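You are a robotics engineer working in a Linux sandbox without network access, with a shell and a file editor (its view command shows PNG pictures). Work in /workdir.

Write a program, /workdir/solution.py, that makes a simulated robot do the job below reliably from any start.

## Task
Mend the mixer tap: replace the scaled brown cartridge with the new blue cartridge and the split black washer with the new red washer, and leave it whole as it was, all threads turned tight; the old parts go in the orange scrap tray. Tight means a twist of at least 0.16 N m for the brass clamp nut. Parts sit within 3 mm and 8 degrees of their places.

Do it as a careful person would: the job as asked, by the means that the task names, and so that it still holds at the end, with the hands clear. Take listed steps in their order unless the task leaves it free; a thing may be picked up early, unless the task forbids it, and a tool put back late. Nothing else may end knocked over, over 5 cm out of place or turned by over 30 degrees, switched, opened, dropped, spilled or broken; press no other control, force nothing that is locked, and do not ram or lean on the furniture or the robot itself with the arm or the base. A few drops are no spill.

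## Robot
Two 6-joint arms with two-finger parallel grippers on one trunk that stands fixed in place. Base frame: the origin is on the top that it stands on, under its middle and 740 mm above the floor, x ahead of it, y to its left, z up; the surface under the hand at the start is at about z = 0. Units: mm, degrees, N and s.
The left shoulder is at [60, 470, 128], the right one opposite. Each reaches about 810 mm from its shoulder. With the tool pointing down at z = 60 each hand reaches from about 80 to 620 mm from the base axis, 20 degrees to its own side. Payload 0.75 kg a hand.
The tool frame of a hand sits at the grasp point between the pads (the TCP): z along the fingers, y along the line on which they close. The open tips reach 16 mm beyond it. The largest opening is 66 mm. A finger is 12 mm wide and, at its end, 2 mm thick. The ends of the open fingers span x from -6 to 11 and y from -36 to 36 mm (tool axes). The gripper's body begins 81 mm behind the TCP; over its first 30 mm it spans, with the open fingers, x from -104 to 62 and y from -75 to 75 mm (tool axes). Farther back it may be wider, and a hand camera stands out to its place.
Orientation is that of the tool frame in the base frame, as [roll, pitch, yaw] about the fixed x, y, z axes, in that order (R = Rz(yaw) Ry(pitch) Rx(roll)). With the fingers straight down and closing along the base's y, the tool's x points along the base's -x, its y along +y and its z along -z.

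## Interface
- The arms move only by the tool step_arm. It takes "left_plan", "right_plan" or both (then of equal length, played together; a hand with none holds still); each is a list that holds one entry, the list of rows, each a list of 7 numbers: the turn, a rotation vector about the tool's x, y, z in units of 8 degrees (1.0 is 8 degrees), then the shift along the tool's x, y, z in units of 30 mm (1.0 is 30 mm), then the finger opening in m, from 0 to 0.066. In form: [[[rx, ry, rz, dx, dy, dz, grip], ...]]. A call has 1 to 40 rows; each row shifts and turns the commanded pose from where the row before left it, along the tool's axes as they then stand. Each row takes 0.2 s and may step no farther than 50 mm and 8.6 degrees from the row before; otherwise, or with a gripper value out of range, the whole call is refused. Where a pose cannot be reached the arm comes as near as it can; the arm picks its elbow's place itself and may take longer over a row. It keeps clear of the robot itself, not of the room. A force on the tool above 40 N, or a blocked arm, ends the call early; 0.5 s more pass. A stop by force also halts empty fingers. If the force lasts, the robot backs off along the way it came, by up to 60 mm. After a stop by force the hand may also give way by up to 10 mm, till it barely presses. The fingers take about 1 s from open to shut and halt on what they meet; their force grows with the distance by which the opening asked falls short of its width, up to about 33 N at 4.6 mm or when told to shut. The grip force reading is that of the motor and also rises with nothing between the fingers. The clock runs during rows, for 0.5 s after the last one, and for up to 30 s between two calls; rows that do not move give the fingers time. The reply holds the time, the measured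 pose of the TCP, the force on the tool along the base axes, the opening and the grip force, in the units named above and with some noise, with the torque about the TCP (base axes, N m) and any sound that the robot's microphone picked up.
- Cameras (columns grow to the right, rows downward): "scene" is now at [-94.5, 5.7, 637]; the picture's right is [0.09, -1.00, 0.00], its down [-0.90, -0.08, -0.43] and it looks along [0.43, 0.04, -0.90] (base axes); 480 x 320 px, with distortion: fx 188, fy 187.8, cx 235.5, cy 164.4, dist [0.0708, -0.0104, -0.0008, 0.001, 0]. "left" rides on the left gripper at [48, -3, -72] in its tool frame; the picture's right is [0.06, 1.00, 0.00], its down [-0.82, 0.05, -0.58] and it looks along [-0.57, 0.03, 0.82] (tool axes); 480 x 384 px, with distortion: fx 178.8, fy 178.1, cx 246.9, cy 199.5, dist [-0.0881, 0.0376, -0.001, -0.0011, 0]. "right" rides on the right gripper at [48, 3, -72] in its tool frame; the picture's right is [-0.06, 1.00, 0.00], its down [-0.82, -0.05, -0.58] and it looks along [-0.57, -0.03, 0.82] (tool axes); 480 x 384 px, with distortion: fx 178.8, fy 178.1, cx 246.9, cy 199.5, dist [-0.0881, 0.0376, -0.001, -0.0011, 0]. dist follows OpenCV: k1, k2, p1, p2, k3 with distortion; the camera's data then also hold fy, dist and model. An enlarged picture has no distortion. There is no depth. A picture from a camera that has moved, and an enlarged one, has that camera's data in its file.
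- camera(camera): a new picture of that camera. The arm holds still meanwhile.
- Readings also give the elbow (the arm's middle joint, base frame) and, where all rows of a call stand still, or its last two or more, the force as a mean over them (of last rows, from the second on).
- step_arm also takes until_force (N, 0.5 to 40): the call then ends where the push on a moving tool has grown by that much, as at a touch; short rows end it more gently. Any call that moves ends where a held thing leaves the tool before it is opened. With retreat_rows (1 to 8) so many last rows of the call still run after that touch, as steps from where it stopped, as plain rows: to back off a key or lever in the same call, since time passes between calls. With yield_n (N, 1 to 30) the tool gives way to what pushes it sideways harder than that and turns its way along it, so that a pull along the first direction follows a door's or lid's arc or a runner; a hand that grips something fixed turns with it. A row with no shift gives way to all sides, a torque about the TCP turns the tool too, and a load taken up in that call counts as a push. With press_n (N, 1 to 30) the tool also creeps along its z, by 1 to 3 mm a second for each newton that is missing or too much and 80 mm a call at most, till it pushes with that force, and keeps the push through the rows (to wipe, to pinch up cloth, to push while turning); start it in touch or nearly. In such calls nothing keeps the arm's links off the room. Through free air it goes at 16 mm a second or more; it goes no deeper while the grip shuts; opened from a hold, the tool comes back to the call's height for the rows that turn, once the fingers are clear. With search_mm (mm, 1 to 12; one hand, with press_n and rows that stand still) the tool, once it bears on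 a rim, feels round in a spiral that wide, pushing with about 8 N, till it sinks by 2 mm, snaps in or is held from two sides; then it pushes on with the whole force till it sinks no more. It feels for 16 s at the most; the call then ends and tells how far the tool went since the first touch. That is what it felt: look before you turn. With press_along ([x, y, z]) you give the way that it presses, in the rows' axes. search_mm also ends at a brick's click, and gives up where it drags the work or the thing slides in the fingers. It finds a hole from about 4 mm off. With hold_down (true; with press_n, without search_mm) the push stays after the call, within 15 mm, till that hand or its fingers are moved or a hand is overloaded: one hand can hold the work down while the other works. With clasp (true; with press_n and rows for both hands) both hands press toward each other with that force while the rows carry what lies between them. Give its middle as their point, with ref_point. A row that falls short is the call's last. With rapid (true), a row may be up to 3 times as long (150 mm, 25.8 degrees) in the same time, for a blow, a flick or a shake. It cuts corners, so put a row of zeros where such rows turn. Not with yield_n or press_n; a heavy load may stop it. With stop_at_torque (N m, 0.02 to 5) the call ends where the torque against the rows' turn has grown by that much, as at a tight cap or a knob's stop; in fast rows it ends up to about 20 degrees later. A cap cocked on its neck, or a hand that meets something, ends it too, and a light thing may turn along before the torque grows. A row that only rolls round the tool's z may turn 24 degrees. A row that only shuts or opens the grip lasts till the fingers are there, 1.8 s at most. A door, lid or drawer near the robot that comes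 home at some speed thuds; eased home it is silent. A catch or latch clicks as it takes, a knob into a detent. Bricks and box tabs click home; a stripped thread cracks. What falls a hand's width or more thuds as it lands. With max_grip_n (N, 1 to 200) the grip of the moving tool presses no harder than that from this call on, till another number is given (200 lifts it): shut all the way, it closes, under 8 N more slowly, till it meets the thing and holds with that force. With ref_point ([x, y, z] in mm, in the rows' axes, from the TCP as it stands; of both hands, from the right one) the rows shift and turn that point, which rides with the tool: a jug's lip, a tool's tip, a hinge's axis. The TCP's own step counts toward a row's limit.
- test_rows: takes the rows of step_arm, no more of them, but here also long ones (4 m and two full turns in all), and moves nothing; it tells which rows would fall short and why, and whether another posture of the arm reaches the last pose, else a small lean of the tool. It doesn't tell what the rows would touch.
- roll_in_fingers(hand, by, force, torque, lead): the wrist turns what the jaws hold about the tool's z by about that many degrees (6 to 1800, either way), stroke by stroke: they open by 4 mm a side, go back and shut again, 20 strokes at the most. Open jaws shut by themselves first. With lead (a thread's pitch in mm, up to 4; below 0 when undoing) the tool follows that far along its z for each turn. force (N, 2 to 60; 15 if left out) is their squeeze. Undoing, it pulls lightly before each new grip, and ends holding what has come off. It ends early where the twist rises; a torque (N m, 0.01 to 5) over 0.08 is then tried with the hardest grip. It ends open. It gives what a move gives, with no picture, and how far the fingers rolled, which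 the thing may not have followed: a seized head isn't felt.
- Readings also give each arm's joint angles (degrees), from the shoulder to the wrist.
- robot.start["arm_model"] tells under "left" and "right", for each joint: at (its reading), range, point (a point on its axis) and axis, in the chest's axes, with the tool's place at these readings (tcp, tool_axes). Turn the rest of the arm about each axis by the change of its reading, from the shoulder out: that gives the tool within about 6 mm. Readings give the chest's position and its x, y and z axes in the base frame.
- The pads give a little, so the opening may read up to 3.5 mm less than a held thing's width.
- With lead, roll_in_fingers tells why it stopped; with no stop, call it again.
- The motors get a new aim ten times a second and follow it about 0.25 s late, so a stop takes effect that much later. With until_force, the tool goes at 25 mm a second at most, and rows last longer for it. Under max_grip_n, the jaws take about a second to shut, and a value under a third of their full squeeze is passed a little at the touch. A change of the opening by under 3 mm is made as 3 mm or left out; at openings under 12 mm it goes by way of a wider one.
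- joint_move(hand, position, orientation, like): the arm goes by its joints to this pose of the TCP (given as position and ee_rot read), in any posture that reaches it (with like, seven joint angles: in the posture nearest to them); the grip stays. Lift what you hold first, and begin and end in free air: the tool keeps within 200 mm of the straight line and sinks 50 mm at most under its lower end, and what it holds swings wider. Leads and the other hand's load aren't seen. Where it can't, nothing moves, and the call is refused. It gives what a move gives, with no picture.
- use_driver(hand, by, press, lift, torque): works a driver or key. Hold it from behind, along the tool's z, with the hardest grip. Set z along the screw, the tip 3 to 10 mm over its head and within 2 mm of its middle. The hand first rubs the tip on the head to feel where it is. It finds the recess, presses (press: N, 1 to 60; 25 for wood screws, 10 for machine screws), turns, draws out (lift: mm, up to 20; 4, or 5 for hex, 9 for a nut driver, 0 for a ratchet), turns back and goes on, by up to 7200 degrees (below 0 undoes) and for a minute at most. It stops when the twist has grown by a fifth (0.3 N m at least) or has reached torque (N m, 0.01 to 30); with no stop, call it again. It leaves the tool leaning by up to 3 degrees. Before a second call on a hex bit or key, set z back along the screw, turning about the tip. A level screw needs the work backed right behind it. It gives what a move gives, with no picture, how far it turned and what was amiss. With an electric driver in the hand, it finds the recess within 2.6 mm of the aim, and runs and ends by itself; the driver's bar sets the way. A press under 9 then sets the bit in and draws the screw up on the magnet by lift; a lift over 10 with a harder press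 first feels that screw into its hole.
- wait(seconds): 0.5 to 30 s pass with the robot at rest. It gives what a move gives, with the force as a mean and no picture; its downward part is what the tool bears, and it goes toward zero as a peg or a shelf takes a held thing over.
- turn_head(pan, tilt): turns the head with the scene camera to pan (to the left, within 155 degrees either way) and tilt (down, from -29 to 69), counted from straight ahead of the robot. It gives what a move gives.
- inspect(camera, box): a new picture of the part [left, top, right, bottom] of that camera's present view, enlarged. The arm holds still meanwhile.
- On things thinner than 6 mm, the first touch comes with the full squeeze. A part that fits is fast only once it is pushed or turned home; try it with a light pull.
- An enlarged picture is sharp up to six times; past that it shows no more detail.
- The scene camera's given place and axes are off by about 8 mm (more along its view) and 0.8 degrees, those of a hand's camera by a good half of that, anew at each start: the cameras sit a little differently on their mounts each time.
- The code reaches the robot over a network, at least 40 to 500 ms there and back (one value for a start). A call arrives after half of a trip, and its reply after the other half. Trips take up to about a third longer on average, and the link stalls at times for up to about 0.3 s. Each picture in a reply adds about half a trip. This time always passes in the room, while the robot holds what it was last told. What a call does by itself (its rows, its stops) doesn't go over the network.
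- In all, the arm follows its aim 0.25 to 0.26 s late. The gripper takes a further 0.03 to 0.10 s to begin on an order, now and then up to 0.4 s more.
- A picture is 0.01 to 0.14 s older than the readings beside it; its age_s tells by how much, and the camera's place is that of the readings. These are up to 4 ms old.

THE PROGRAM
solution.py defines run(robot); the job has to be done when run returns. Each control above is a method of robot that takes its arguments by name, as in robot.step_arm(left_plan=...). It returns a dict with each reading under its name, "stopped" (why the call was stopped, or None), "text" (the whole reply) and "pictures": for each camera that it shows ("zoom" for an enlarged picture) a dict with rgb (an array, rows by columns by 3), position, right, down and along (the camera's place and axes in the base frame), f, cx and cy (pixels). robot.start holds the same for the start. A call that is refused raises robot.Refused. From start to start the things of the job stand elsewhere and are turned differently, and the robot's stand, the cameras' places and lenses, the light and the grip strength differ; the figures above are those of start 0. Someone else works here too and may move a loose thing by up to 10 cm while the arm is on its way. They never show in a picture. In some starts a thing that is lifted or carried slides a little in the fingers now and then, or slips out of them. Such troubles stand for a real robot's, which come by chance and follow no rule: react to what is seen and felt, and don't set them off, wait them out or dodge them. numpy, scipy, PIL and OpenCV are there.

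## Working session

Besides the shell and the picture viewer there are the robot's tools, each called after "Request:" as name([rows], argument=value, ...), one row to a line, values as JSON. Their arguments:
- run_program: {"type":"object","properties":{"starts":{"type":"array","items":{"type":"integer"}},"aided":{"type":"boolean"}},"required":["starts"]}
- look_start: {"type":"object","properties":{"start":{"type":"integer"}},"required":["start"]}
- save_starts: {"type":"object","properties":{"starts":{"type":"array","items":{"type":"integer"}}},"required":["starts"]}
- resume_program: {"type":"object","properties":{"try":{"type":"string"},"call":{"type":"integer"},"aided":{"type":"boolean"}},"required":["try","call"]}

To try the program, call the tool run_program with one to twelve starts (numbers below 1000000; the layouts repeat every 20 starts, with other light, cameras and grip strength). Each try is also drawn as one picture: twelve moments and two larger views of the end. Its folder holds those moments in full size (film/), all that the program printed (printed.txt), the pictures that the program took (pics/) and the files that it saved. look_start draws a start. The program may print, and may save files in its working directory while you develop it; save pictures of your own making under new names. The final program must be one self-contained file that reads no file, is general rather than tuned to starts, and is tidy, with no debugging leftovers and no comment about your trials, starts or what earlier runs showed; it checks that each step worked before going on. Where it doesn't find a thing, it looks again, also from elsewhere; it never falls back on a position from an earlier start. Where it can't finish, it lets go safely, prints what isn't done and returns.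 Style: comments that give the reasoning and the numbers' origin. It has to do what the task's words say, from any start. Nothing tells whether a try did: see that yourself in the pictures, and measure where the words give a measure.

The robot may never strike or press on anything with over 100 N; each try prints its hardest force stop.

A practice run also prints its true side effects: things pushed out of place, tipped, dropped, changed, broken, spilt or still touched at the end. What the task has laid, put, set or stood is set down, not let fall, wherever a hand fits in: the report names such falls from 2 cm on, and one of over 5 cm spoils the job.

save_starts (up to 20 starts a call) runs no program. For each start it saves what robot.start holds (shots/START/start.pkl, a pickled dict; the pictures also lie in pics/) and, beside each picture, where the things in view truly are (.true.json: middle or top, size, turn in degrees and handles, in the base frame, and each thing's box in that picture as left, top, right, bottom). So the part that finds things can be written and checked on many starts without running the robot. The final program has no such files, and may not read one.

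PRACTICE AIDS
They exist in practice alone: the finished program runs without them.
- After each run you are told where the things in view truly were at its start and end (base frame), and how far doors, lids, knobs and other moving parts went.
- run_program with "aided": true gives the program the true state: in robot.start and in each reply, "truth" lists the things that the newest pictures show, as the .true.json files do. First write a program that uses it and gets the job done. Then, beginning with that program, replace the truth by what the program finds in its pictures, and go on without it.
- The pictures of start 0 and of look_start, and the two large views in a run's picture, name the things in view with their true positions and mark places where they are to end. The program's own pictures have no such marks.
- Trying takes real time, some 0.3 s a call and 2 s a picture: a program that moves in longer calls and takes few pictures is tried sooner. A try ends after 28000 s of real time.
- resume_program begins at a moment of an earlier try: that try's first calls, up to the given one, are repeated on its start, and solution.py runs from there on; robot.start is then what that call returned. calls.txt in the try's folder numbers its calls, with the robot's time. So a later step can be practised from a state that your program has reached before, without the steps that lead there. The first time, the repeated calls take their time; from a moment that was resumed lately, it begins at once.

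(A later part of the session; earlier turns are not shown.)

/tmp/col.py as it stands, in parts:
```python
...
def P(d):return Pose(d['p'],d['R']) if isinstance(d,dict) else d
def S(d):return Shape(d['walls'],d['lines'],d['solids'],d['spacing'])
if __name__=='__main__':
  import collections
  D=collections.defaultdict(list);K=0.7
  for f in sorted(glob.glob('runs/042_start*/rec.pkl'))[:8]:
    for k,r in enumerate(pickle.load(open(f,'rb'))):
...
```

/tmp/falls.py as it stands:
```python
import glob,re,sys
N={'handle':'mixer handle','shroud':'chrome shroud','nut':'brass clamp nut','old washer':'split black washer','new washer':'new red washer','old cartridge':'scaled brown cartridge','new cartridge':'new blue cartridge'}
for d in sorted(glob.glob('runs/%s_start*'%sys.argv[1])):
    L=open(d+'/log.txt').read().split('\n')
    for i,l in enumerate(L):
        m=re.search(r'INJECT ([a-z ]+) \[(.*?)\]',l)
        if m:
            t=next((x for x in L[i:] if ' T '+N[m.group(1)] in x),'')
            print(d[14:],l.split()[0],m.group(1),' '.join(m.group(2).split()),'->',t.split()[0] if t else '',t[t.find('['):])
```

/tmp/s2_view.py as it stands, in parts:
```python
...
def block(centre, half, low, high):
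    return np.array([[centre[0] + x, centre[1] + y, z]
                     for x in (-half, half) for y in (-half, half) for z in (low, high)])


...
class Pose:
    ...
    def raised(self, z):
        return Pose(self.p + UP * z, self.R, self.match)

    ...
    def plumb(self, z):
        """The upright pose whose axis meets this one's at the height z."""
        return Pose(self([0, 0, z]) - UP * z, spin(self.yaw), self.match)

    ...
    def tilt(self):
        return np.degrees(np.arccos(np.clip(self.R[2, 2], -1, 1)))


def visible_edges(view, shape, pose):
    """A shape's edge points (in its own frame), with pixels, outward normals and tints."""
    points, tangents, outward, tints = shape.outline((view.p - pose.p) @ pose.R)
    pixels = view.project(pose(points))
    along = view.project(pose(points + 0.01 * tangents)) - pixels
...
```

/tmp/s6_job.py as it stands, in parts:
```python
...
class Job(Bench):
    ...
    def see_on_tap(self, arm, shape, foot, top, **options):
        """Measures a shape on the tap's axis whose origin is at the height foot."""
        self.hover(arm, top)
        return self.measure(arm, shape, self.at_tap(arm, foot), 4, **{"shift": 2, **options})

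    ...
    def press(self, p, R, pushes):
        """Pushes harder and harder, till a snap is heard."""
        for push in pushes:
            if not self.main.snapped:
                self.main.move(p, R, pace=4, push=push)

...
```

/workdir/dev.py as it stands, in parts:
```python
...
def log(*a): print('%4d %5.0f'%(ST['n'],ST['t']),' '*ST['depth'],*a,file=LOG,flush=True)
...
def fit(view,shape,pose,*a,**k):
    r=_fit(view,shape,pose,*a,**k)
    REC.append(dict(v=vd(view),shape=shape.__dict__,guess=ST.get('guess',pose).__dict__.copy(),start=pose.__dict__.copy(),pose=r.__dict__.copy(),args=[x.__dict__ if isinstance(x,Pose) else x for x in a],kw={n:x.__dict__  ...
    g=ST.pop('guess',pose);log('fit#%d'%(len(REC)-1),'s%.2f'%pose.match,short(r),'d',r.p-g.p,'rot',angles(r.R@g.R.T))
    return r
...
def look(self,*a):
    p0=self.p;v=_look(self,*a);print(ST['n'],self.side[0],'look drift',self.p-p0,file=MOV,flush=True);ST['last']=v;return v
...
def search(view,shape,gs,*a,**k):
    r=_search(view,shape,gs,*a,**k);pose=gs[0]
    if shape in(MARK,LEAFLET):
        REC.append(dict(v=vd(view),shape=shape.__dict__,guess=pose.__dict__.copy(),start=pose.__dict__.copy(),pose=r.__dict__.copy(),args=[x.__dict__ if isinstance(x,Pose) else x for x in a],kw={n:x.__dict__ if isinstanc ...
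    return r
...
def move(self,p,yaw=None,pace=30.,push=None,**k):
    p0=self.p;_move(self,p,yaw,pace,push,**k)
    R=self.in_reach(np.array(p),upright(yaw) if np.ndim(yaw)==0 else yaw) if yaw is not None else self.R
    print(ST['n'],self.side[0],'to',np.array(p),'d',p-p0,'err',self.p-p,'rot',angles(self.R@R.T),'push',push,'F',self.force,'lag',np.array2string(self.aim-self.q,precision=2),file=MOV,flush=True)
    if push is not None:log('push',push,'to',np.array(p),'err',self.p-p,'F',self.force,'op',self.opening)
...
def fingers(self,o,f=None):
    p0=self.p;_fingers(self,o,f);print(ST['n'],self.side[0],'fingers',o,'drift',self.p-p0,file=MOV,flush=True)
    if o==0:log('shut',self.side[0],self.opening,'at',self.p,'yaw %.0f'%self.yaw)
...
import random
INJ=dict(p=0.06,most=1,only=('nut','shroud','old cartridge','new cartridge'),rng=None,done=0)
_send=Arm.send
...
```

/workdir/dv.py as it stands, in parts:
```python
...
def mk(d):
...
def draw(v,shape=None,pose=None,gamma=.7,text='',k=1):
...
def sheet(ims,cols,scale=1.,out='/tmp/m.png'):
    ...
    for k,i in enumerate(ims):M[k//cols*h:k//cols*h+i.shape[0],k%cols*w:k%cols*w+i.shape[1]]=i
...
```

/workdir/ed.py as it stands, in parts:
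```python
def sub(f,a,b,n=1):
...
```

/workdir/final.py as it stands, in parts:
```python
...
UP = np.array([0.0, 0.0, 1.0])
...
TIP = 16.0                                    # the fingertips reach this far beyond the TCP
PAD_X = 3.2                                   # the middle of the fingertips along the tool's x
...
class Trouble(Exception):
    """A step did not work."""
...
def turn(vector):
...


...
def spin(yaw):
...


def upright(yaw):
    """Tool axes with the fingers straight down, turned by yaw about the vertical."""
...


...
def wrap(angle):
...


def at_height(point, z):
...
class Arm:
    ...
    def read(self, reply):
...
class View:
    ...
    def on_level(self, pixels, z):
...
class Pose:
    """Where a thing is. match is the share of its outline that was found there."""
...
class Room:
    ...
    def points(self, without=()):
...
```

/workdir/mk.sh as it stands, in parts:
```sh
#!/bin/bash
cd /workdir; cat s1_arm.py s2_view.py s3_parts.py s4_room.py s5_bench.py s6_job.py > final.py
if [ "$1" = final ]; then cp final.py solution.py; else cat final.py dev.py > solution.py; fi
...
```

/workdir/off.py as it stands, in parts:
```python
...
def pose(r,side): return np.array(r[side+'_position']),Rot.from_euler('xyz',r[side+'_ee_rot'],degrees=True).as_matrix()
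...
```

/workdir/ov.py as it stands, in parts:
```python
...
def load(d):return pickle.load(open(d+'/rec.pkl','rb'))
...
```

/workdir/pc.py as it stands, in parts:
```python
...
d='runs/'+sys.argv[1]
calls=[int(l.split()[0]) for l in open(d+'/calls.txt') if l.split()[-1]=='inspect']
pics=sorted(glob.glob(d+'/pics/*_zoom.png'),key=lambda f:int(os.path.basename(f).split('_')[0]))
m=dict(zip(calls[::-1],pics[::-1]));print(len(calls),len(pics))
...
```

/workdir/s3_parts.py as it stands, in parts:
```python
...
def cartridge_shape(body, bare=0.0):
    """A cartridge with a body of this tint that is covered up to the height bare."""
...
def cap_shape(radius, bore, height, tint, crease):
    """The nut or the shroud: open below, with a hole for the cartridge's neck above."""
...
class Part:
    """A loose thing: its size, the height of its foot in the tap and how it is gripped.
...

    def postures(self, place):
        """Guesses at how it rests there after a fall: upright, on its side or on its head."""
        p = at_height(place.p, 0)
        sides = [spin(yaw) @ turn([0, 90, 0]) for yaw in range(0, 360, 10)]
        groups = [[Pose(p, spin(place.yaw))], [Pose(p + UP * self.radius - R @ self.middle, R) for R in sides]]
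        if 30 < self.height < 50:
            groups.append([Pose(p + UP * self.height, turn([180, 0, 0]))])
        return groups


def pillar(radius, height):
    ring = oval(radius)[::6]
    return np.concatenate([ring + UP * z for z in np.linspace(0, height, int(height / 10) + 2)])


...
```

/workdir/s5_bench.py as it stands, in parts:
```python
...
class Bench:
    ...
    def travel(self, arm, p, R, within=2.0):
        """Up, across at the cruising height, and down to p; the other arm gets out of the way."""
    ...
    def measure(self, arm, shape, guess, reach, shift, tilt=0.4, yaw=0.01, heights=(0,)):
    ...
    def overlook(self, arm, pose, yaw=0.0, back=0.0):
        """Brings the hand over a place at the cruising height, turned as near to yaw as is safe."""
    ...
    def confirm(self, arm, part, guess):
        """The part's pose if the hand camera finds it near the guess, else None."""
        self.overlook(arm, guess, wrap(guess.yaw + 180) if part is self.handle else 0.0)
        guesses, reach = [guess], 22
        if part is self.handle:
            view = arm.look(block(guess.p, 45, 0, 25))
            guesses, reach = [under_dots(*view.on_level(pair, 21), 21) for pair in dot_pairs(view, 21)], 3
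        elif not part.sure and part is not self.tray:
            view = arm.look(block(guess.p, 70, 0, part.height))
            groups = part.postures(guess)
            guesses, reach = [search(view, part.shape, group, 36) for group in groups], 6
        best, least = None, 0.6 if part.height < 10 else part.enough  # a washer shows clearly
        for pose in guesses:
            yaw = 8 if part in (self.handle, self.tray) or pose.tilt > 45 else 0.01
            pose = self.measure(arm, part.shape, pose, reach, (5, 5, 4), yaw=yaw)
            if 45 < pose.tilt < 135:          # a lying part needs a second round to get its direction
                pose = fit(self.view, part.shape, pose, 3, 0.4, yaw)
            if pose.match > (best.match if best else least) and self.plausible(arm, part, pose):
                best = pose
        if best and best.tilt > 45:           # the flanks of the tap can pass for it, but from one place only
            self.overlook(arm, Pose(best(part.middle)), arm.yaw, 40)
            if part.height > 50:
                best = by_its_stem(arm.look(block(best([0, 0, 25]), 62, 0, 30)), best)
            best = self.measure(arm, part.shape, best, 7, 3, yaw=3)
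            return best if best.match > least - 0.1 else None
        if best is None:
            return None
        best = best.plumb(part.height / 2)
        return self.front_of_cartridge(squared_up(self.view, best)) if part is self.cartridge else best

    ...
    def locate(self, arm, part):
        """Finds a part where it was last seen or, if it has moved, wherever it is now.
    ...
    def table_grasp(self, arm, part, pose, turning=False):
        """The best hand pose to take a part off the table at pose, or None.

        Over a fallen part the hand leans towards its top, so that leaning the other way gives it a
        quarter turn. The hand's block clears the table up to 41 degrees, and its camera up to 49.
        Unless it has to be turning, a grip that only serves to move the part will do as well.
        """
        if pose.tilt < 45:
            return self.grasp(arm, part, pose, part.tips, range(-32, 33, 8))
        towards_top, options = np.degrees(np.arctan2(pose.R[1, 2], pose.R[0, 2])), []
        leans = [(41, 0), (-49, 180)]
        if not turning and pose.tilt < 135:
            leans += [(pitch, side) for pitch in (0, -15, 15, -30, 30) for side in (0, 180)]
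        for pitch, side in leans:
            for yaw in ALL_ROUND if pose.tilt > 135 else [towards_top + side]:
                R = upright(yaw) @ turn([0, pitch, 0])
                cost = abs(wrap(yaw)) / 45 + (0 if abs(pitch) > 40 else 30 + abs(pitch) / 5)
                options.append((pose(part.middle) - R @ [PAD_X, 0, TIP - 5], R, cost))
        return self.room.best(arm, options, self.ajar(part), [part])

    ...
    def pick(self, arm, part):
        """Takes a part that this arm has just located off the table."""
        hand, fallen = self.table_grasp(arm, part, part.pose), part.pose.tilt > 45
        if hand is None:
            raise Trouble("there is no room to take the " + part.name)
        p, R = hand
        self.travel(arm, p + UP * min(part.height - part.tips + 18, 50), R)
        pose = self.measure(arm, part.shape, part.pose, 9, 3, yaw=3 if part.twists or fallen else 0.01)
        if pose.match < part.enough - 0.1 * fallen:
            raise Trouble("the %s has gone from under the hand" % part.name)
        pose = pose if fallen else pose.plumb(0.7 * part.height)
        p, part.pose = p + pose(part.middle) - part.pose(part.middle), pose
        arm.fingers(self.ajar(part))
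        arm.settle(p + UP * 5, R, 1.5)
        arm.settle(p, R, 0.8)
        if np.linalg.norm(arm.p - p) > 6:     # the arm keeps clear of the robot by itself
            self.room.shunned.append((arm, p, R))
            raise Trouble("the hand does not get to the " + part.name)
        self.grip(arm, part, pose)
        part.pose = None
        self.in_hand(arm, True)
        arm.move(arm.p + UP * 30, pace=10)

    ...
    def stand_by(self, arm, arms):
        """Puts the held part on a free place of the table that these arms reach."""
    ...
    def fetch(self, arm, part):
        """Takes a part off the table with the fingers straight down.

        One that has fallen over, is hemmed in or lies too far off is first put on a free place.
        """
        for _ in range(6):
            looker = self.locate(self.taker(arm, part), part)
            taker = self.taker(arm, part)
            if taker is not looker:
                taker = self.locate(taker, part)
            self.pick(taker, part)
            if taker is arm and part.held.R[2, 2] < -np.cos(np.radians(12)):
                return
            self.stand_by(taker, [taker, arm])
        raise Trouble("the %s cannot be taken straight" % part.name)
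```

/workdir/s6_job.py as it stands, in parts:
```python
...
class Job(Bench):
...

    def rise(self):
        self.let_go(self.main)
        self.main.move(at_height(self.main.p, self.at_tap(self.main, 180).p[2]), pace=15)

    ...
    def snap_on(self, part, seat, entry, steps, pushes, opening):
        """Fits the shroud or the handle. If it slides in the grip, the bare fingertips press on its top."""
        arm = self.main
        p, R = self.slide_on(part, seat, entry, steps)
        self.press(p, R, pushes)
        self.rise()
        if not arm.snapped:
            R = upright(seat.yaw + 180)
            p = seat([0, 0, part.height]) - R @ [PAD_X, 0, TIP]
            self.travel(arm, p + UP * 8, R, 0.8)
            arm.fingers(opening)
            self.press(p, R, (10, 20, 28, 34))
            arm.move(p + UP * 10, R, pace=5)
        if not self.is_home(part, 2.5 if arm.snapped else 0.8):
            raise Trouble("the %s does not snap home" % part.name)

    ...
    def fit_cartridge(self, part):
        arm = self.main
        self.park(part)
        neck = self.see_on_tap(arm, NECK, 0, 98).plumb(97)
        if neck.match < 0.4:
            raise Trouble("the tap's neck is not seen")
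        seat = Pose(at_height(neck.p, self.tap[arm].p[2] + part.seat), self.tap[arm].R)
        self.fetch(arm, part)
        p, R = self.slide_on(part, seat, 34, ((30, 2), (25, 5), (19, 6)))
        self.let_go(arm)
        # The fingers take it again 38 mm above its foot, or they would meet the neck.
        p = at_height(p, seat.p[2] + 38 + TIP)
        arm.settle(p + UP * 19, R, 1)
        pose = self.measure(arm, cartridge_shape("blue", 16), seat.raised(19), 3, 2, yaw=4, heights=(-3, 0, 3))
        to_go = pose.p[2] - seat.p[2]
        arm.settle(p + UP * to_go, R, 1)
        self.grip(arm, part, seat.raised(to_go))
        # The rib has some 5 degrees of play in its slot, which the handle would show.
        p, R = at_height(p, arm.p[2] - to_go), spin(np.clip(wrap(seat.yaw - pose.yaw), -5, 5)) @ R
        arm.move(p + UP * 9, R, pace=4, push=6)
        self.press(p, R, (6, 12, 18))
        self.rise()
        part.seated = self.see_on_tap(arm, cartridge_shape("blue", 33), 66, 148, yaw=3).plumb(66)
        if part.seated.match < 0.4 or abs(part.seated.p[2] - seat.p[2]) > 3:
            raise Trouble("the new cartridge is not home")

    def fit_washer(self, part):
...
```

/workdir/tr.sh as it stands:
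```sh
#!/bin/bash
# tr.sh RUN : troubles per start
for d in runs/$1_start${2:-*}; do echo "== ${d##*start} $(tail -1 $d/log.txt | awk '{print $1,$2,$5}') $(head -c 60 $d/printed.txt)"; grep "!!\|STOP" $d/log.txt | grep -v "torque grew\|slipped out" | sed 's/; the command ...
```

View /tmp/m.png

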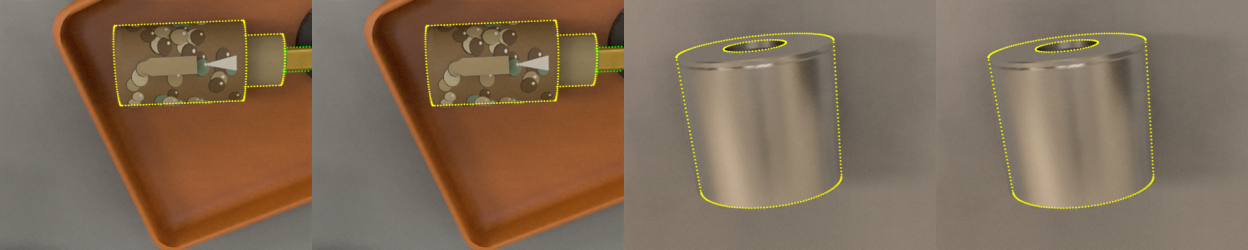

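```bash
cd /workdir && cat > /tmp/wide.py <<'E'
import sys;sys.path.insert(0,'/tmp')
import col,re,time
from col import *
from multiprocessing import Pool
col.K=0.7
parts={'old cartridge':Part("o", cartridge_shape("any"), 15, 82, 66, 36,None),'new cartridge':Part("o", cartridge_shape("blue"), 15, 82, 66, 36,None),'shroud':Part("shroud", cap_shape(25.5, 23.5, 44.5, "any", None), 25.5, 44.5, 86, 12,None),'nut':Part("nut", cap_shape(22.05, 18.3, 39, "brass", "brass"), 22, 39, 88.5, 9,None)}
N={'shroud':'shroud','nut':'nut','old cartridge':'brown','new cartridge':'blue'}
def cases():
  for d in sorted(glob.glob('runs/04[0134]_start*')):
    if not os.path.exists(d+'/rec.pkl'):continue
    R=pickle.load(open(d+'/rec.pkl','rb'))
    calls=[int(l.split()[0]) for l in open(d+'/calls.txt') if l.split()[-1]=='inspect']
    pics=sorted(glob.glob(d+'/pics/*_zoom.png'),key=lambda f:int(os.path.basename(f).split('_')[0]));m=dict(zip(calls[::-1],pics[::-1]));got=0
    for k,r in enumerate(R[1:],1):
        g=re.search(r'confirm:(nut|shroud|old cartridge|new cartridge)$',r['path'])
        if not g or abs(P(r['guess']).tilt-90)>1 or P(R[k-1]['guess']).tilt>1 or r['n']-2 not in m:continue
        t=[v for n,v in r['truth'].items() if N[g.group(1)] in n]
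        if not t or not 70<t[0]['tilt']<110:continue
        f=m[r['n']-2];j=json.load(open(f[:-4]+'.json'));v=dict(r['v'],rgb=cv2.imread(f)[...,::-1].copy(),f=j.get('f',j.get('fx')),centre=np.array([j['cx'],j['cy']]))
        V=mk(v);c=V.on_level(V.size/2,20)[0];gs=P(R[k-1]['guess']).p
        L=[l for l in open(d+'/log.txt') if '> confirm' in l and int(l.split()[0])<r['n']][-1];gs=np.array([float(x) for x in re.search(r'P\[(.*?)\]',L).group(1).split()])
        if np.hypot(*(gs-t[0]['centre'])[:2])>45 or got>2:continue
        got+=1;yield d[5:].replace('_start','/')+'#%d'%k,g.group(1),v,gs,np.array(t[0]['centre'])
def lying(v,part,G):
    res=[]
    for j in range(0,36,3):
        s=search(v,part.shape,G[j:j+3],36);res.append(fit(v,part.shape,s,(5,5,2),.4,8,reaches=(4,2.5,1.2,.6)))
    return sorted(res,key=lambda p:-p.match)
def one(c):
    tag,name,v,gs,t=c;v=mk(v);part=parts[name];G=part.postures(Pose(gs))[1];dv.contrast=old
    a=search(v,part.shape,G,36);out=[]
    for cf in(old,new):
        dv.contrast=cf;t0=time.time();out.append(lying(v,part,G));dt=time.time()-t0
    b=out[1][0];e=lambda p:np.hypot(*(p(UP*part.height/2)-t)[:2]);ang=lambda p,q:np.degrees(np.arccos(np.clip(p.R[:,2]@q.R[:,2],-1,1)))
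    rival=next(q for q in out[1] if ang(q,b)>30)
    return '%-14s %-13s old e%3.0f a%3.0f | sect e%3.0f a%3.0f | col e%3.0f m%.2f rival %.2f a%3.0f %.1fs'%(tag,name,e(a),ang(a,b),e(out[0][0]),ang(out[0][0],b),e(b),b.match,rival.match,ang(rival,b),dt),draw(v,part.shape,b,text=tag)
if __name__=='__main__':
    C=list(cases());pickle.dump(C,open('/tmp/wide.pkl','wb'))
    with Pool(4) as p:res=p.map(one,C)
    for s,_ in res:print(s)
    sheet([i for _,i in res][:36],6,.45)
E
time python3 /tmp/wide.py
```

```text
040/21#54      new cartridge old e  9 a  1 | sect e 11 a  0 | col e 11 m0.78 rival 0.56 a180 2.4s
040/21#61      new cartridge old e 12 a  1 | sect e 11 a  0 | col e 11 m0.73 rival 0.56 a180 2.3s
040/21#65      new cartridge old e 11 a  0 | sect e 11 a  0 | col e 11 m0.64 rival 0.50 a180 2.4s
040/25#34      old cartridge old e  2 a  6 | sect e  5 a  0 | col e  5 m0.88 rival 0.35 a166 2.9s
040/25#37      old cartridge old e  6 a  6 | sect e  3 a  3 | col e  7 m0.50 rival 0.34 a166 2.9s
040/25#42      old cartridge old e  2 a  5 | sect e  5 a  1 | col e  5 m0.76 rival 0.32 a164 2.8s
040/28#53      new cartridge old e  7 a  3 | sect e  5 a  0 | col e  5 m0.70 rival 0.47 a180 2.1s
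040/28#57      new cartridge old e 32 a  7 | sect e 34 a  0 | col e 34 m0.59 rival 0.37 a180 2.4s
040/28#66      new cartridge old e  4 a  5 | sect e  3 a  0 | col e  3 m0.80 rival 0.33 a180 2.3s
040/34#60      old cartridge old e  7 a  4 | sect e  7 a  0 | col e  7 m0.72 rival 0.38 a174 2.7s
040/34#63      old cartridge old e 20 a120 | sect e 19 a 33 | col e 15 m0.39 rival 0.29 a 82 2.9s
040/34#66      old cartridge old e  5 a  4 | sect e  4 a  1 | col e  4 m0.72 rival 0.29 a174 2.9s
040/37#21      nut           old e  5 a 13 | sect e  7 a179 | col e  6 m0.60 rival 0.60 a179 2.6s
040/37#41      nut           old e  7 a167 | sect e  6 a  0 | col e  7 m0.71 rival 0.63 a180 2.7s
040/37#80      new cartridge old e  7 a  0 | sect e  6 a  0 | col e  6 m0.53 rival 0.38 a180 2.3s
040/38#52      old cartridge old e  7 a  2 | sect e  6 a  3 | col e  8 m0.45 rival 0.34 a171 2.8s
040/38#73      old cartridge old e  9 a  5 | sect e  7 a 10 | col e  7 m0.45 rival 0.36 a 74 3.0s
040/38#94      old cartridge old e  7 a  5 | sect e  6 a  0 | col e  6 m0.46 rival 0.32 a142 2.8s
041/56#52      new cartridge old e  1 a  5 | sect e  2 a  0 | col e  2 m0.88 rival 0.63 a180 2.3s
041/56#56      new cartridge old e 32 a  5 | sect e 31 a  0 | col e 31 m0.65 rival 0.48 a180 2.3s
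041/56#63      new cartridge old e 10 a  1 | sect e  9 a  0 | col e  9 m0.59 rival 0.40 a180 2.2s
044/121#35     old cartridge old e 13 a  1 | sect e 10 a  0 | col e 10 m0.85 rival 0.55 a180 2.9s
044/124#38     old cartridge old e 47 a 64 | sect e 58 a 90 | col e 67 m0.31 rival 0.30 a 90 2.8s
044/124#41     old cartridge old e 42 a 84 | sect e 13 a  1 | col e 27 m0.54 rival 0.33 a178 3.0s
044/124#57     old cartridge old e 51 a 18 | sect e 17 a 73 | col e 60 m0.32 rival 0.31 a 56 2.3s
044/126#90     shroud        old e  4 a 91 | sect e  4 a  0 | col e  4 m0.75 rival 0.52 a 90 1.5s
044/126#94     shroud        old e  4 a180 | sect e  7 a  0 | col e  7 m0.58 rival 0.52 a179 2.2s
044/126#107    shroud        old e  6 a  1 | sect e  3 a  0 | col e  3 m0.54 rival 0.52 a180 1.5s
044/130#93     shroud        old e  4 a 90 | sect e 12 a  0 | col e 12 m0.59 rival 0.58 a 90 2.1s
real	0m43.349s
user	1m19.683s
sys	0m1.997s
```

View /tmp/m.png

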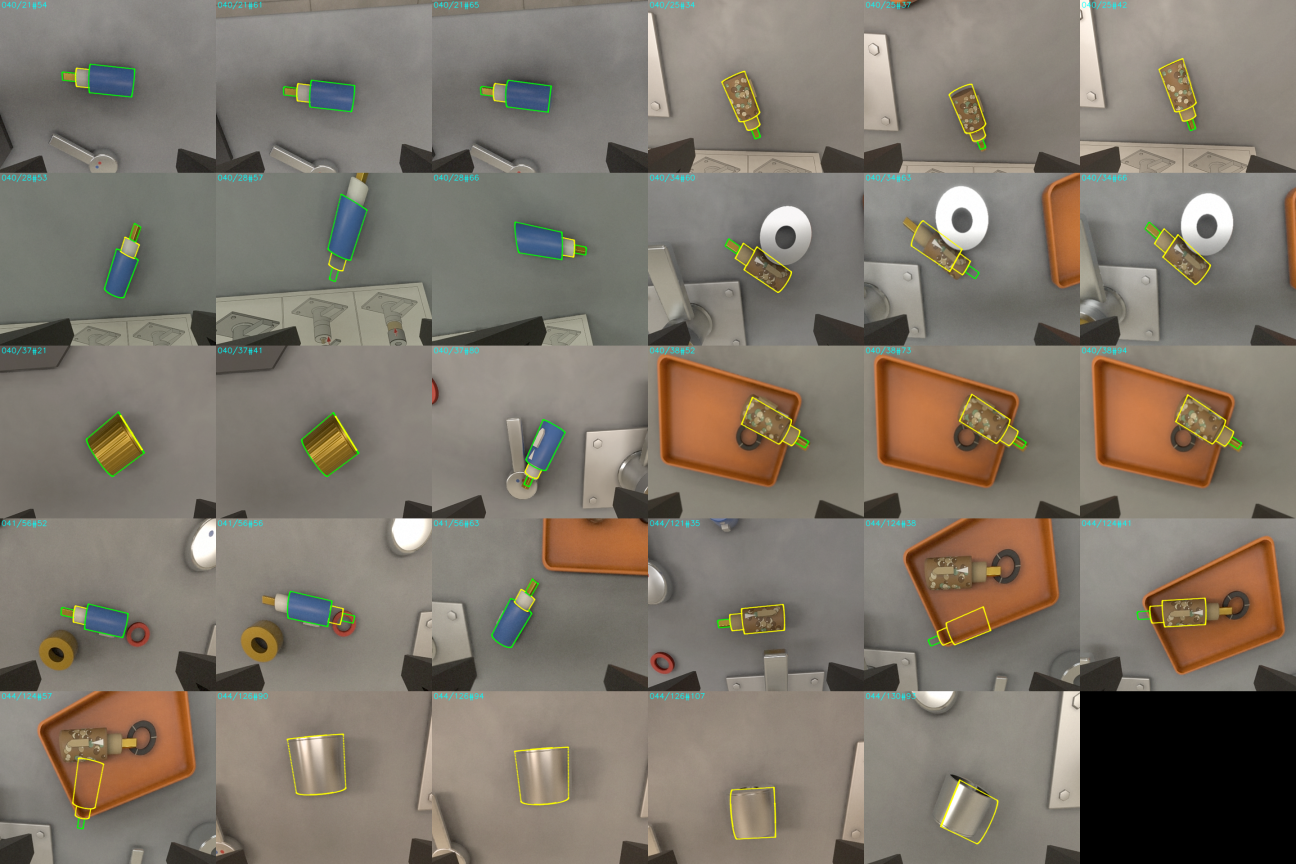

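```bash
cd /workdir && python3 - <<'E'
from ed import sub
f='s3_parts.py'
s=open(f).read();a=s.index('    def postures(self');b=s.index('def pillar(')
s=s[:a]+'''    def postures(self, view, guess):
        """How it may rest near the guess after a fall: upright, on its head or on its side."""
        p, lying = at_height(guess(self.middle), 0), []
        # Reflections and the tray's rim mislead the coarse search, so each direction is fitted as well.
        for way in [guess.towards_top] if 45 < guess.tilt < 135 else range(0, 360, 30):
            sides = [spin(way + yaw) @ turn([0, 90, 0]) for yaw in (-10, 0, 10)]
            rough = search(view, self.shape, [Pose(p + UP * self.radius - R @ self.middle, R) for R in sides], 42)
            lying.append(fit(view, self.shape, rough, (5, 5, 2), 0.4, 8, reaches=(4, 2.5, 1.2, 0.6)))
        standing = [Pose(p, spin(guess.yaw))]
        if 30 < self.height < 50:
            standing.append(Pose(p + UP * self.height, turn([180, 0, 0])))
        return [search(view, self.shape, [pose], 36) for pose in standing] + [max(lying, key=lambda pose: pose.match)]


'''+s[b:]
open(f,'w').write(s)
sub('s2_view.py','''        return np.degrees(np.arccos(np.clip(self.R[2, 2], -1, 1)))
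''','''        return np.degrees(np.arccos(np.clip(self.R[2, 2], -1, 1)))

    @property
    def towards_top(self):
        """The heading in which a lying thing's top points."""
        return np.degrees(np.arctan2(self.R[1, 2], self.R[0, 2]))
''')
f='s5_bench.py'
sub(f,'''        self.overlook(arm, guess, wrap(guess.yaw + 180) if part is self.handle else 0.0)
        guesses, reach = [guess], 22
''','''        middle = guess(part.middle)
        self.overlook(arm, Pose(middle), wrap(guess.yaw + 180) if part is self.handle else 0.0)
        guesses, reach = [guess], 22
''')
sub(f,'''            view = arm.look(block(guess.p, 70, 0, part.height))
            groups = part.postures(guess)
            guesses, reach = [search(view, part.shape, group, 36) for group in groups], 6
''','''            guesses, reach = part.postures(arm.look(block(middle, 70, 0, part.height)), guess), 6
''')
sub(f,'''        towards_top, options = np.degrees(np.arctan2(pose.R[1, 2], pose.R[0, 2])), []
        leans = [(41, 0), (-49, 180)]
''','''        leans, options = [(41, 0), (-49, 180)], []
''')
sub(f,"else [towards_top + side]","else [pose.towards_top + side]")
sub(f,'''            raise Trouble("the hand does not get to the " + part.name)
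''','''            raise Trouble("the hand does not get to the " + part.name)
        # It may have been moved even now, and jaws that catch only the handle's lever tip it over.
        if self.measure(arm, part.shape, pose, 4, 3).match < part.enough / 2:
            raise Trouble("the %s has gone from between the fingers" % part.name)
''')
sub(f,'''            self.pick(taker, part)
            if taker is arm''','''            stood = part.pose.tilt < 45
            self.pick(taker, part)
            if taker is arm''')
sub(f,'''            self.stand_by(taker, [taker, arm])
''','''            self.stand_by(taker, [taker, arm])
            part.sure = part.sure and stood   # which end of a lying nut is its top shows only now
''')
sub(f,"for _ in range(6):\n            looker = self.locate(self.taker","for _ in range(7):\n            looker = self.locate(self.taker")
f='s6_job.py'
sub(f,'''        if not arm.snapped:
            R = upright(seat.yaw + 180)
            p = seat([0, 0, part.height]) - R @ [PAD_X, 0, TIP]
            self.travel(arm, p + UP * 8, R, 0.8)
            arm.fingers(opening)
            self.press(p, R, (10, 20, 28, 34))
            arm.move(p + UP * 10, R, pace=5)
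''','''        if not arm.snapped:
            self.press_on_top(seat.raised(part.height), opening, (10, 20, 28, 34))
''')
sub(f,'''    def rise(self):
''','''    def press_on_top(self, top, opening, pushes):
        """Presses with the bare fingertips on a part that has slid in the grip instead of going home."""
        arm, R = self.main, upright(top.yaw + 180)
        p = top.p - R @ [PAD_X, 0, TIP]
        self.travel(arm, p + UP * 10, R, 0.8)
        arm.fingers(opening)
        self.press(p, R, pushes)
        arm.move(p + UP * 10, R, pace=5)

    def rise(self):
''')
sub(f,'''"""Fits the shroud or the handle. If it slides in the grip, the bare fingertips press on its top."""''','''"""Fits the shroud or the handle; opening is where the fingertips find its top face."""''')
sub(f,'''        part.seated = self.see_on_tap(arm, cartridge_shape("blue", 33), 66, 148, yaw=3).plumb(66)
        if part.seated.match < 0.4 or abs(part.seated.p[2] - seat.p[2]) > 3:
            raise Trouble("the new cartridge is not home")
''','''        for first in (True, False):
            part.seated = self.see_on_tap(arm, cartridge_shape("blue", 33), 66, 148, yaw=3, heights=(0, 3, 6)).plumb(66)
            high = part.seated.p[2] - seat.p[2]
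            if part.seated.match < 0.4 or not (first and 1.2 < high < 8):
                break
            self.press_on_top(part.seated.raised(part.height - high), 0, (6, 12, 18))
        if part.seated.match < 0.4 or abs(high) > 2.5:
            raise Trouble("the new cartridge is not home")
''')
sub('dev.py',"INJ=dict(p=0.06,most=1,only=('nut','shroud','old cartridge','new cartridge')","INJ=dict(p=0.06,most=1,only=('nut','shroud','old cartridge','new cartridge')")
E
./mk.sh
```

```text
(no output)
```

Request:
run_program(starts=[124,126,127,128,132,133,134,135,136,137,138,139], aided=true)

```text
start 124: the program ran to its end; ended at 932 s after 719 calls; force stops 0; side effects: none; picture: runs/045_start124/film.png
truly, at the start (base frame, mm): new blue cartridge middle [245.0, -234.0, 41.0], turned 122.0 degrees; new red washer middle [323.0, -104.0, 4.0], turned -51.0 degrees; chrome shroud middle [330.0, 50.0, 108.0], turned -90.0 degrees; mixer handle middle [299.0, 50.0, 145.0], turned -90.0 degrees; scrap tray top [180.0, 213.0, 4.0], turned -63.0 degrees; orange scrap tray middle [180.0, 213.0, 13.0], turned -63.0 degrees; leaflet middle [577.0, 112.0, 133.0], turned -110.0 degrees
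truly, at the end (base frame, mm): new blue cartridge middle [328.0, 50.0, 107.0], turned -89.0 degrees; new red washer middle [329.0, 50.0, 120.0], turned -52.0 degrees; chrome shroud middle [330.0, 50.0, 108.0], turned -105.0 degrees; mixer handle middle [300.0, 49.0, 145.0], turned -89.0 degrees; scaled brown cartridge middle [191.0, 189.0, 45.0], turned 58.0 degrees; split black washer middle [163.0, 241.0, 8.0], turned -150.0 degrees; scrap tray top [178.0, 215.0, 4.0], turned -62.0 degrees; orange scrap tray middle [178.0, 215.0, 13.0], turned -62.0 degrees
The tap is mended, and the old parts are in the tray.

start 126: the program ran to its end; ended at 744 s after 618 calls; force stops 0; side effects: mixer shroud on the floor; picture: runs/045_start126/film.png
truly, at the start (base frame, mm): new blue cartridge middle [141.0, -213.0, 41.0], turned 115.0 degrees; new red washer middle [216.0, -268.0, 4.0], turned -72.0 degrees; chrome shroud middle [180.0, -50.0, 108.0], turned -90.0 degrees; mixer handle middle [149.0, -50.0, 145.0], turned -90.0 degrees; scrap tray top [147.0, 260.0, 4.0], turned -95.0 degrees; leaflet middle [459.0, -134.0, 133.0], turned -72.0 degrees; orange scrap tray middle [147.0, 260.0, 13.0], turned -95.0 degrees
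truly, at the end (base frame, mm): new blue cartridge middle [179.0, -50.0, 107.0], turned -88.0 degrees; new red washer middle [180.0, -51.0, 120.0], turned -73.0 degrees; brass clamp nut middle [180.0, -50.0, 108.0], turned 175.0 degrees; chrome shroud middle [-1147.0, 774.0, -714.0], turned 173.0 degrees; mixer handle middle [242.0, -369.0, 11.0], turned -90.0 degrees; scaled brown cartridge middle [144.0, 229.0, 45.0], turned -31.0 degrees; split black washer middle [150.0, 290.0, 8.0], turned -150.0 degrees; scrap tray top [147.0, 260.0, 4.0], turned -95.0 degrees; orange scrap tray middle [147.0, 260.0, 13.0], turned -95.0 degrees; leaflet middle [459.0, -134.0, 133.0], turned -72.0 degrees
Could not fit the shroud, because the fingers did not close on the shroud.
Not done: fit the shroud, fit the handle.

start 127: the program ran to its end; ended at 522 s after 398 calls; force stops 0; side effects: none; picture: runs/045_start127/film.png
truly, at the start (base frame, mm): new blue cartridge middle [237.0, 75.0, 41.0], turned 101.0 degrees; new red washer middle [76.0, -253.0, 4.0], turned 8.0 degrees; chrome shroud middle [180.0, -50.0, 108.0], turned -90.0 degrees; mixer handle middle [149.0, -50.0, 145.0], turned -90.0 degrees; scrap tray top [193.0, 217.0, 4.0], turned -125.0 degrees; leaflet middle [412.0, -37.0, 133.0], turned -94.0 degrees; orange scrap tray middle [193.0, 217.0, 13.0], turned -125.0 degrees
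truly, at the end (base frame, mm): new blue cartridge middle [151.0, -157.0, 16.0], turned -85.0 degrees; new red washer middle [76.0, -253.0, 4.0], turned 8.0 degrees; brass clamp nut middle [350.0, -330.0, 19.0], turned 133.0 degrees; chrome shroud middle [158.0, -209.0, 22.0], turned -89.0 degrees; mixer handle middle [211.0, -319.0, 11.0], turned -90.0 degrees; scaled brown cartridge middle [174.0, 192.0, 45.0], turned -75.0 degrees; split black washer middle [211.0, 242.0, 8.0], turned -45.0 degrees; scrap tray top [193.0, 217.0, 4.0], turned -125.0 degrees; orange scrap tray middle [193.0, 217.0, 13.0], turned -125.0 degrees; leaflet middle [412.0, -37.0, 133.0], turned -94.0 degrees
Could not fit the new cartridge, because there is no room to take the new cartridge.
Not done: fit the new cartridge, fit the new washer, fit the nut, fit the shroud, fit the handle.

start 128: the program ran to its end; ended at 852 s after 746 calls; force stops 0; side effects: none; picture: runs/045_start128/film.png
truly, at the start (base frame, mm): new blue cartridge middle [416.0, -177.0, 41.0], turned 123.0 degrees; new red washer middle [278.0, -239.0, 4.0], turned -155.0 degrees; chrome shroud middle [330.0, -100.0, 108.0], turned -90.0 degrees; mixer handle middle [299.0, -100.0, 145.0], turned -90.0 degrees; scrap tray top [287.0, 160.0, 4.0], turned -74.0 degrees; leaflet middle [670.0, -227.0, 133.0], turned -92.0 degrees; orange scrap tray middle [287.0, 160.0, 13.0], turned -74.0 degrees
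truly, at the end (base frame, mm): 
Could not fit the nut, because the nut is not in sight.
Not done: fit the nut, fit the shroud, fit the handle.

start 132: the program ran to its end; ended at 816 s after 687 calls; force stops 0; side effects: none; picture: runs/045_start132/film.png
truly, at the start (base frame, mm): new blue cartridge middle [61.0, -126.0, 41.0], turned -164.0 degrees; new red washer middle [80.0, -29.0, 4.0], turned 107.0 degrees; chrome shroud middle [230.0, 0.0, 108.0], turned -90.0 degrees; mixer handle middle [199.0, 0.0, 145.0], turned -90.0 degrees; scrap tray top [163.0, 278.0, 4.0], turned -80.0 degrees; leaflet middle [433.0, -40.0, 133.0], turned -99.0 degrees; orange scrap tray middle [163.0, 278.0, 13.0], turned -80.0 degrees
truly, at the end (base frame, mm): chrome shroud middle [230.0, 0.0, 108.0], turned -88.0 degrees; mixer handle middle [200.0, 0.0, 145.0], turned -91.0 degrees; scaled brown cartridge middle [158.0, 246.0, 45.0], turned -143.0 degrees; split black washer middle [149.0, 304.0, 8.0], turned -164.0 degrees; scrap tray top [154.0, 276.0, 4.0], turned -80.0 degrees; orange scrap tray middle [154.0, 276.0, 13.0], turned -80.0 degrees; leaflet middle [433.0, -40.0, 133.0], turned -99.0 degrees
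The tap is mended, and the old parts are in the tray.

start 133: the program ran to its end; ended at 810 s after 601 calls; force stops 0; side effects: none; picture: runs/045_start133/film.png
truly, at the start (base frame, mm): new blue cartridge middle [150.0, -126.0, 41.0], turned -114.0 degrees; new red washer middle [180.0, -229.0, 4.0], turned 1.0 degrees; chrome shroud middle [280.0, -50.0, 108.0], turned -90.0 degrees; mixer handle middle [249.0, -50.0, 145.0], turned -90.0 degrees; scrap tray top [327.0, 245.0, 4.0], turned -94.0 degrees; leaflet middle [554.0, -162.0, 133.0], turned -104.0 degrees; orange scrap tray middle [327.0, 245.0, 13.0], turned -94.0 degrees
truly, at the end (base frame, mm): new blue cartridge middle [278.0, -50.0, 107.0], turned -91.0 degrees; new red washer middle [279.0, -51.0, 120.0], turned 19.0 degrees; chrome shroud middle [280.0, -50.0, 108.0], turned -90.0 degrees; mixer handle middle [249.0, -50.0, 145.0], turned -91.0 degrees; scaled brown cartridge middle [323.0, 214.0, 45.0], turned -53.0 degrees; split black washer middle [329.0, 274.0, 8.0], turned -151.0 degrees; scrap tray top [327.0, 245.0, 4.0], turned -94.0 degrees; orange scrap tray middle [327.0, 245.0, 13.0], turned -94.0 degrees; leaflet middle [554.0, -162.0, 133.0], turned -104.0 degrees
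The tap is mended, and the old parts are in the tray.

start 134: the program ran to its end; ended at 960 s after 580 calls; force stops 0; side effects: none; picture: runs/045_start134/film.png
truly, at the start (base frame, mm): new blue cartridge middle [234.0, -266.0, 41.0], turned 173.0 degrees; new red washer middle [269.0, -368.0, 4.0], turned -87.0 degrees; chrome shroud middle [230.0, -100.0, 108.0], turned -90.0 degrees; mixer handle middle [199.0, -100.0, 145.0], turned -90.0 degrees; scrap tray top [112.0, 204.0, 4.0], turned -67.0 degrees; leaflet middle [428.0, -218.0, 133.0], turned -86.0 degrees
truly, at the end (base frame, mm): chrome shroud middle [230.0, -100.0, 108.0], turned -91.0 degrees; mixer handle middle [199.0, -100.0, 145.0], turned -90.0 degrees; scaled brown cartridge middle [126.0, 179.0, 45.0], turned -150.0 degrees; split black washer middle [102.0, 232.0, 8.0], turned -151.0 degrees; scrap tray top [111.0, 205.0, 4.0], turned -67.0 degrees; orange scrap tray middle [111.0, 205.0, 13.0], turned -67.0 degrees; leaflet middle [428.0, -218.0, 133.0], turned -86.0 degrees
The tap is mended, and the old parts are in the tray.

start 135: the program ran to its end; ended at 932 s after 837 calls; force stops 2, the hardest at 45 N; side effects: none; picture: runs/045_start135/film.png
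truly, at the start (base frame, mm): new blue cartridge middle [162.0, -269.0, 41.0], turned -73.0 degrees; new red washer middle [319.0, -309.0, 4.0], turned 0.0 degrees; chrome shroud middle [330.0, -50.0, 108.0], turned -90.0 degrees; mixer handle middle [299.0, -50.0, 145.0], turned -90.0 degrees; scrap tray top [286.0, 219.0, 4.0], turned -112.0 degrees; orange scrap tray middle [286.0, 219.0, 13.0], turned -112.0 degrees; leaflet middle [578.0, -180.0, 133.0], turned -80.0 degrees
truly, at the end (base frame, mm): new blue cartridge middle [329.0, -50.0, 107.0], turned -89.0 degrees; new red washer middle [330.0, -51.0, 120.0], turned 11.0 degrees; chrome shroud middle [330.0, -50.0, 108.0], turned -91.0 degrees; mixer handle middle [299.0, -50.0, 145.0], turned -90.0 degrees; scaled brown cartridge middle [386.0, 100.0, 16.0], turned 89.0 degrees; split black washer middle [293.0, 256.0, 8.0], turned -88.0 degrees; scrap tray top [281.0, 226.0, 4.0], turned -111.0 degrees; orange scrap tray middle [281.0, 226.0, 13.0], turned -111.0 degrees; leaflet middle [578.0, -180.0, 133.0], turned -80.0 degrees
Could not scrap the old cartridge, because the old cartridge has gone from under the hand.
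Not done: scrap the old cartridge.

start 136: the program ran to its end; ended at 709 s after 595 calls; force stops 0; side effects: none; picture: runs/045_start136/film.png
truly, at the start (base frame, mm): new blue cartridge middle [181.0, -334.0, 41.0], turned -21.0 degrees; new red washer middle [279.0, -288.0, 4.0], turned -41.0 degrees; chrome shroud middle [330.0, -100.0, 108.0], turned -90.0 degrees; mixer handle middle [299.0, -100.0, 145.0], turned -90.0 degrees; scrap tray top [178.0, 145.0, 4.0], turned -89.0 degrees; leaflet middle [555.0, -196.0, 133.0], turned -102.0 degrees
truly, at the end (base frame, mm): chrome shroud middle [330.0, -100.0, 108.0], turned -90.0 degrees; mixer handle middle [299.0, -100.0, 145.0], turned -90.0 degrees; scaled brown cartridge middle [179.0, 115.0, 45.0], turned -85.0 degrees; split black washer middle [179.0, 168.0, 8.0], turned 76.0 degrees; scrap tray top [178.0, 144.0, 4.0], turned -89.0 degrees; orange scrap tray middle [178.0, 144.0, 13.0], turned -89.0 degrees; leaflet middle [555.0, -196.0, 133.0], turned -102.0 degrees
The tap is mended, and the old parts are in the tray.

start 137: the program ran to its end; ended at 883 s after 605 calls; force stops 0; side effects: none; picture: runs/045_start137/film.png
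truly, at the start (base frame, mm): new blue cartridge middle [154.0, -67.0, 41.0], turned -80.0 degrees; new red washer middle [170.0, -262.0, 4.0], turned 0.0 degrees; chrome shroud middle [280.0, 0.0, 108.0], turned -90.0 degrees; mixer handle middle [249.0, 0.0, 145.0], turned -90.0 degrees; scrap tray top [335.0, 186.0, 4.0], turned -126.0 degrees; orange scrap tray middle [335.0, 186.0, 13.0], turned -126.0 degrees; leaflet middle [577.0, 83.0, 133.0], turned -91.0 degrees
truly, at the end (base frame, mm): new blue cartridge middle [278.0, 0.0, 107.0], turned -89.0 degrees; new red washer middle [280.0, -1.0, 120.0], turned 0.0 degrees; chrome shroud middle [280.0, 0.0, 108.0], turned -91.0 degrees; mixer handle middle [250.0, 0.0, 145.0], turned -90.0 degrees; scaled brown cartridge middle [315.0, 161.0, 45.0], turned -61.0 degrees; split black washer middle [352.0, 210.0, 8.0], turned -45.0 degrees; scrap tray top [335.0, 185.0, 4.0], turned -126.0 degrees; orange scrap tray middle [335.0, 185.0, 13.0], turned -126.0 degrees
The tap is mended, and the old parts are in the tray.

start 138: the program ran to its end; ended at 1022 s after 714 calls; force stops 0; side effects: none; picture: runs/045_start138/film.png
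truly, at the start (base frame, mm): new blue cartridge middle [320.0, -150.0, 41.0], turned 13.0 degrees; new red washer middle [440.0, 58.0, 4.0], turned -19.0 degrees; chrome shroud middle [330.0, 0.0, 108.0], turned -90.0 degrees; mixer handle middle [299.0, 0.0, 145.0], turned -90.0 degrees; scrap tray top [212.0, 212.0, 4.0], turned -98.0 degrees; orange scrap tray middle [212.0, 212.0, 13.0], turned -98.0 degrees; leaflet middle [636.0, 20.0, 133.0], turned -84.0 degrees
truly, at the end (base frame, mm): new blue cartridge middle [329.0, 0.0, 107.0], turned -91.0 degrees; new red washer middle [329.0, 0.0, 120.0], turned -4.0 degrees; chrome shroud middle [330.0, 0.0, 108.0], turned -90.0 degrees; mixer handle middle [300.0, 1.0, 145.0], turned -91.0 degrees; scaled brown cartridge middle [205.0, 182.0, 45.0], turned -151.0 degrees; split black washer middle [214.0, 241.0, 8.0], turned -180.0 degrees; scrap tray top [212.0, 212.0, 4.0], turned -98.0 degrees; orange scrap tray middle [212.0, 212.0, 13.0], turned -98.0 degrees
The tap is mended, and the old parts are in the tray.

start 139: the program ran to its end; ended at 670 s after 552 calls; force stops 0; side effects: none; picture: runs/045_start139/film.png
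truly, at the start (base frame, mm): new blue cartridge middle [264.0, -272.0, 41.0], turned 30.0 degrees; new red washer middle [133.0, -232.0, 4.0], turned -43.0 degrees; chrome shroud middle [280.0, -100.0, 108.0], turned -90.0 degrees; mixer handle middle [249.0, -100.0, 145.0], turned -90.0 degrees; scrap tray top [205.0, 215.0, 4.0], turned -111.0 degrees; leaflet middle [533.0, -76.0, 133.0], turned -71.0 degrees; orange scrap tray middle [205.0, 215.0, 13.0], turned -111.0 degrees
truly, at the end (base frame, mm): chrome shroud middle [280.0, -100.0, 108.0], turned -91.0 degrees; mixer handle middle [249.0, -100.0, 145.0], turned -89.0 degrees; scaled brown cartridge middle [193.0, 186.0, 45.0], turned -56.0 degrees; split black washer middle [220.0, 243.0, 8.0], turned -45.0 degrees; scrap tray top [205.0, 215.0, 4.0], turned -111.0 degrees; orange scrap tray middle [205.0, 215.0, 13.0], turned -111.0 degrees
The tap is mended, and the old parts are in the tray.
```

```bash
cd /workdir; python3 /tmp/falls.py 045; ./tr.sh 045
```

```text
124 207 old cartridge 337.1 53.5 199.6 -> 213 [312.0, 184.0, 14.0] y 96.0 t 90 [-8.0, 36.0]
126 75 shroud 104.3 -123.6 205.8 -> 81 [-1147.0, 774.0, -714.0] y 173.0 t 90 [-740.0, -689.0]
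127 269 new cartridge 181.8 -53.7 146.2 -> 278 [178.0, -50.0, 107.0] y -86.0 t 2 [66.0, 149.0]
128 395 nut 311.8 -153.7 201.8 -> 413 [176.0, -337.0, 23.0] y 21.0 t 90 [-4.0, 49.0]
132 80 shroud 239.4 -5.1 185.2 -> 86 [230.0, 0.0, 110.0] y -83.0 t 0 [87.0, 132.0]
134 130 nut 230.6 -94.8 205.7 -> 136 [230.0, -98.0, 115.0] y 176.0 t 8 [92.0, 137.0]
135 260 old cartridge 286.8 232.8 208.9 -> 271 [200.0, 7.0, 14.0] y 56.0 t 90 [-8.0, 36.0]
137 273 new cartridge 277.4 5.5 148.1 -> 280 [277.0, 0.0, 110.0] y -92.0 t 3 [68.0, 152.0]
138 197 old cartridge 334.2 5.5 176.8 -> 227 [78.0, 54.0, 14.0] y 155.0 t 90 [-8.0, 36.0]
== 124 719 932 769 The tap is mended, and the old parts are in the tray.
207 !! INJECT old cartridge [337.1 53.5 199.6] scrap:old cartridge/locate:tray/confirm:tray
602 !! pick the shroud has gone from between the fingers
== 126 618 744 616 Could not fit the shroud, because the fingers did not close 
75 !! INJECT shroud [104.3 -123.6 205.8] park:shroud/stand_by:/put:
201 !! in_hand Unclear it is not clear how the old cartridge lies in the fingers
473 !! pick the fingers did not close on the shroud
504 !! pick the fingers did not close on the shroud
535 !! pick the fingers did not close on the shroud
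576 !! pick the fingers did not close on the shroud
615 !! pick the fingers did not close on the shroud
== 127 398 522 412 Could not fit the new cartridge, because there is no room to
269 !! INJECT new cartridge [181.8 -53.7 146.2] fit_cartridge:new cartridge/slide_on:new cartridge
279 !! in_hand Unclear it is not clear how the new cartridge lies in the fingers
281 !! in_hand Unclear it is not clear how the new cartridge lies in the fingers
285 !! in_hand Unclear it is not clear how the new cartridge lies in the fingers
327 !! pick there is no room to take the new cartridge
349 !! pick there is no room to take the new cartridge
371 !! pick there is no room to take the new cartridge
395 !! pick there is no room to take the new cartridge
== 128 746 852 733 Could not fit the nut, because the nut is not in sight.
Not 
395 !! INJECT nut [311.8 -153.7 201.8] fit_nut:nut/slide_on:nut
460 !! pick the hand does not get to the nut
502 !! pick the hand does not get to the nut
545 !! in_hand Unclear it is not clear how the nut lies in the fingers
679 !! locate the nut is not in sight
743 !! locate the nut is not in sight
== 132 687 816 700 The tap is mended, and the old parts are in the tray.
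80 !! INJECT shroud [239.4 -5.1 185.2] park:shroud/take_off:shroud/pull:
328 !! pick the new washer has gone from under the hand
366 STOP the held thing left the tool
421 !! locate the new washer is not in sight
== 133 601 810 667 The tap is mended, and the old parts are in the tray.
136 STOP the held thing left the tool
== 134 580 959 771 The tap is mended, and the old parts are in the tray.
130 !! INJECT nut [230.6 -94.8 205.7] park:nut/stand_by:/put:
239 STOP the held thing left the tool
== 135 837 932 806 Could not scrap the old cartridge, because the old cartridge
260 !! INJECT old cartridge [286.8 232.8 208.9] scrap:old cartridge/locate:tray/confirm:tray
347 STOP the force on the tool passed its limit at 45 N
347 !! pick the left arm was stopped on its way
378 STOP the force on the tool passed its limit at 40 N
378 !! pick the left arm was stopped on its way
415 !! in_hand Unclear it is not clear how the old cartridge lies in the fingers
422 !! in_hand Unclear it is not clear how the old cartridge lies in the fingers
500 !! pick the old cartridge has gone from under the hand
== 136 595 709 606 The tap is mended, and the old parts are in the tray.
== 137 605 882 709 The tap is mended, and the old parts are in the tray.
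273 !! INJECT new cartridge [277.4 5.5 148.1] fit_cartridge:new cartridge/slide_on:new cartridge
281 !! in_hand Unclear it is not clear how the new cartridge lies in the fingers
283 !! in_hand Unclear it is not clear how the new cartridge lies in the fingers
287 !! in_hand Unclear it is not clear how the new cartridge lies in the fingers
== 138 714 1022 827 The tap is mended, and the old parts are in the tray.
50 STOP the held thing left the tool
76 !! in_hand Unclear it is not clear how the shroud lies in the fingers
197 !! INJECT old cartridge [334.2 5.5 176.8] scrap:old cartridge/take_off:old cartridge/pull:
== 139 552 670 584 The tap is mended, and the old parts are in the tray.
```

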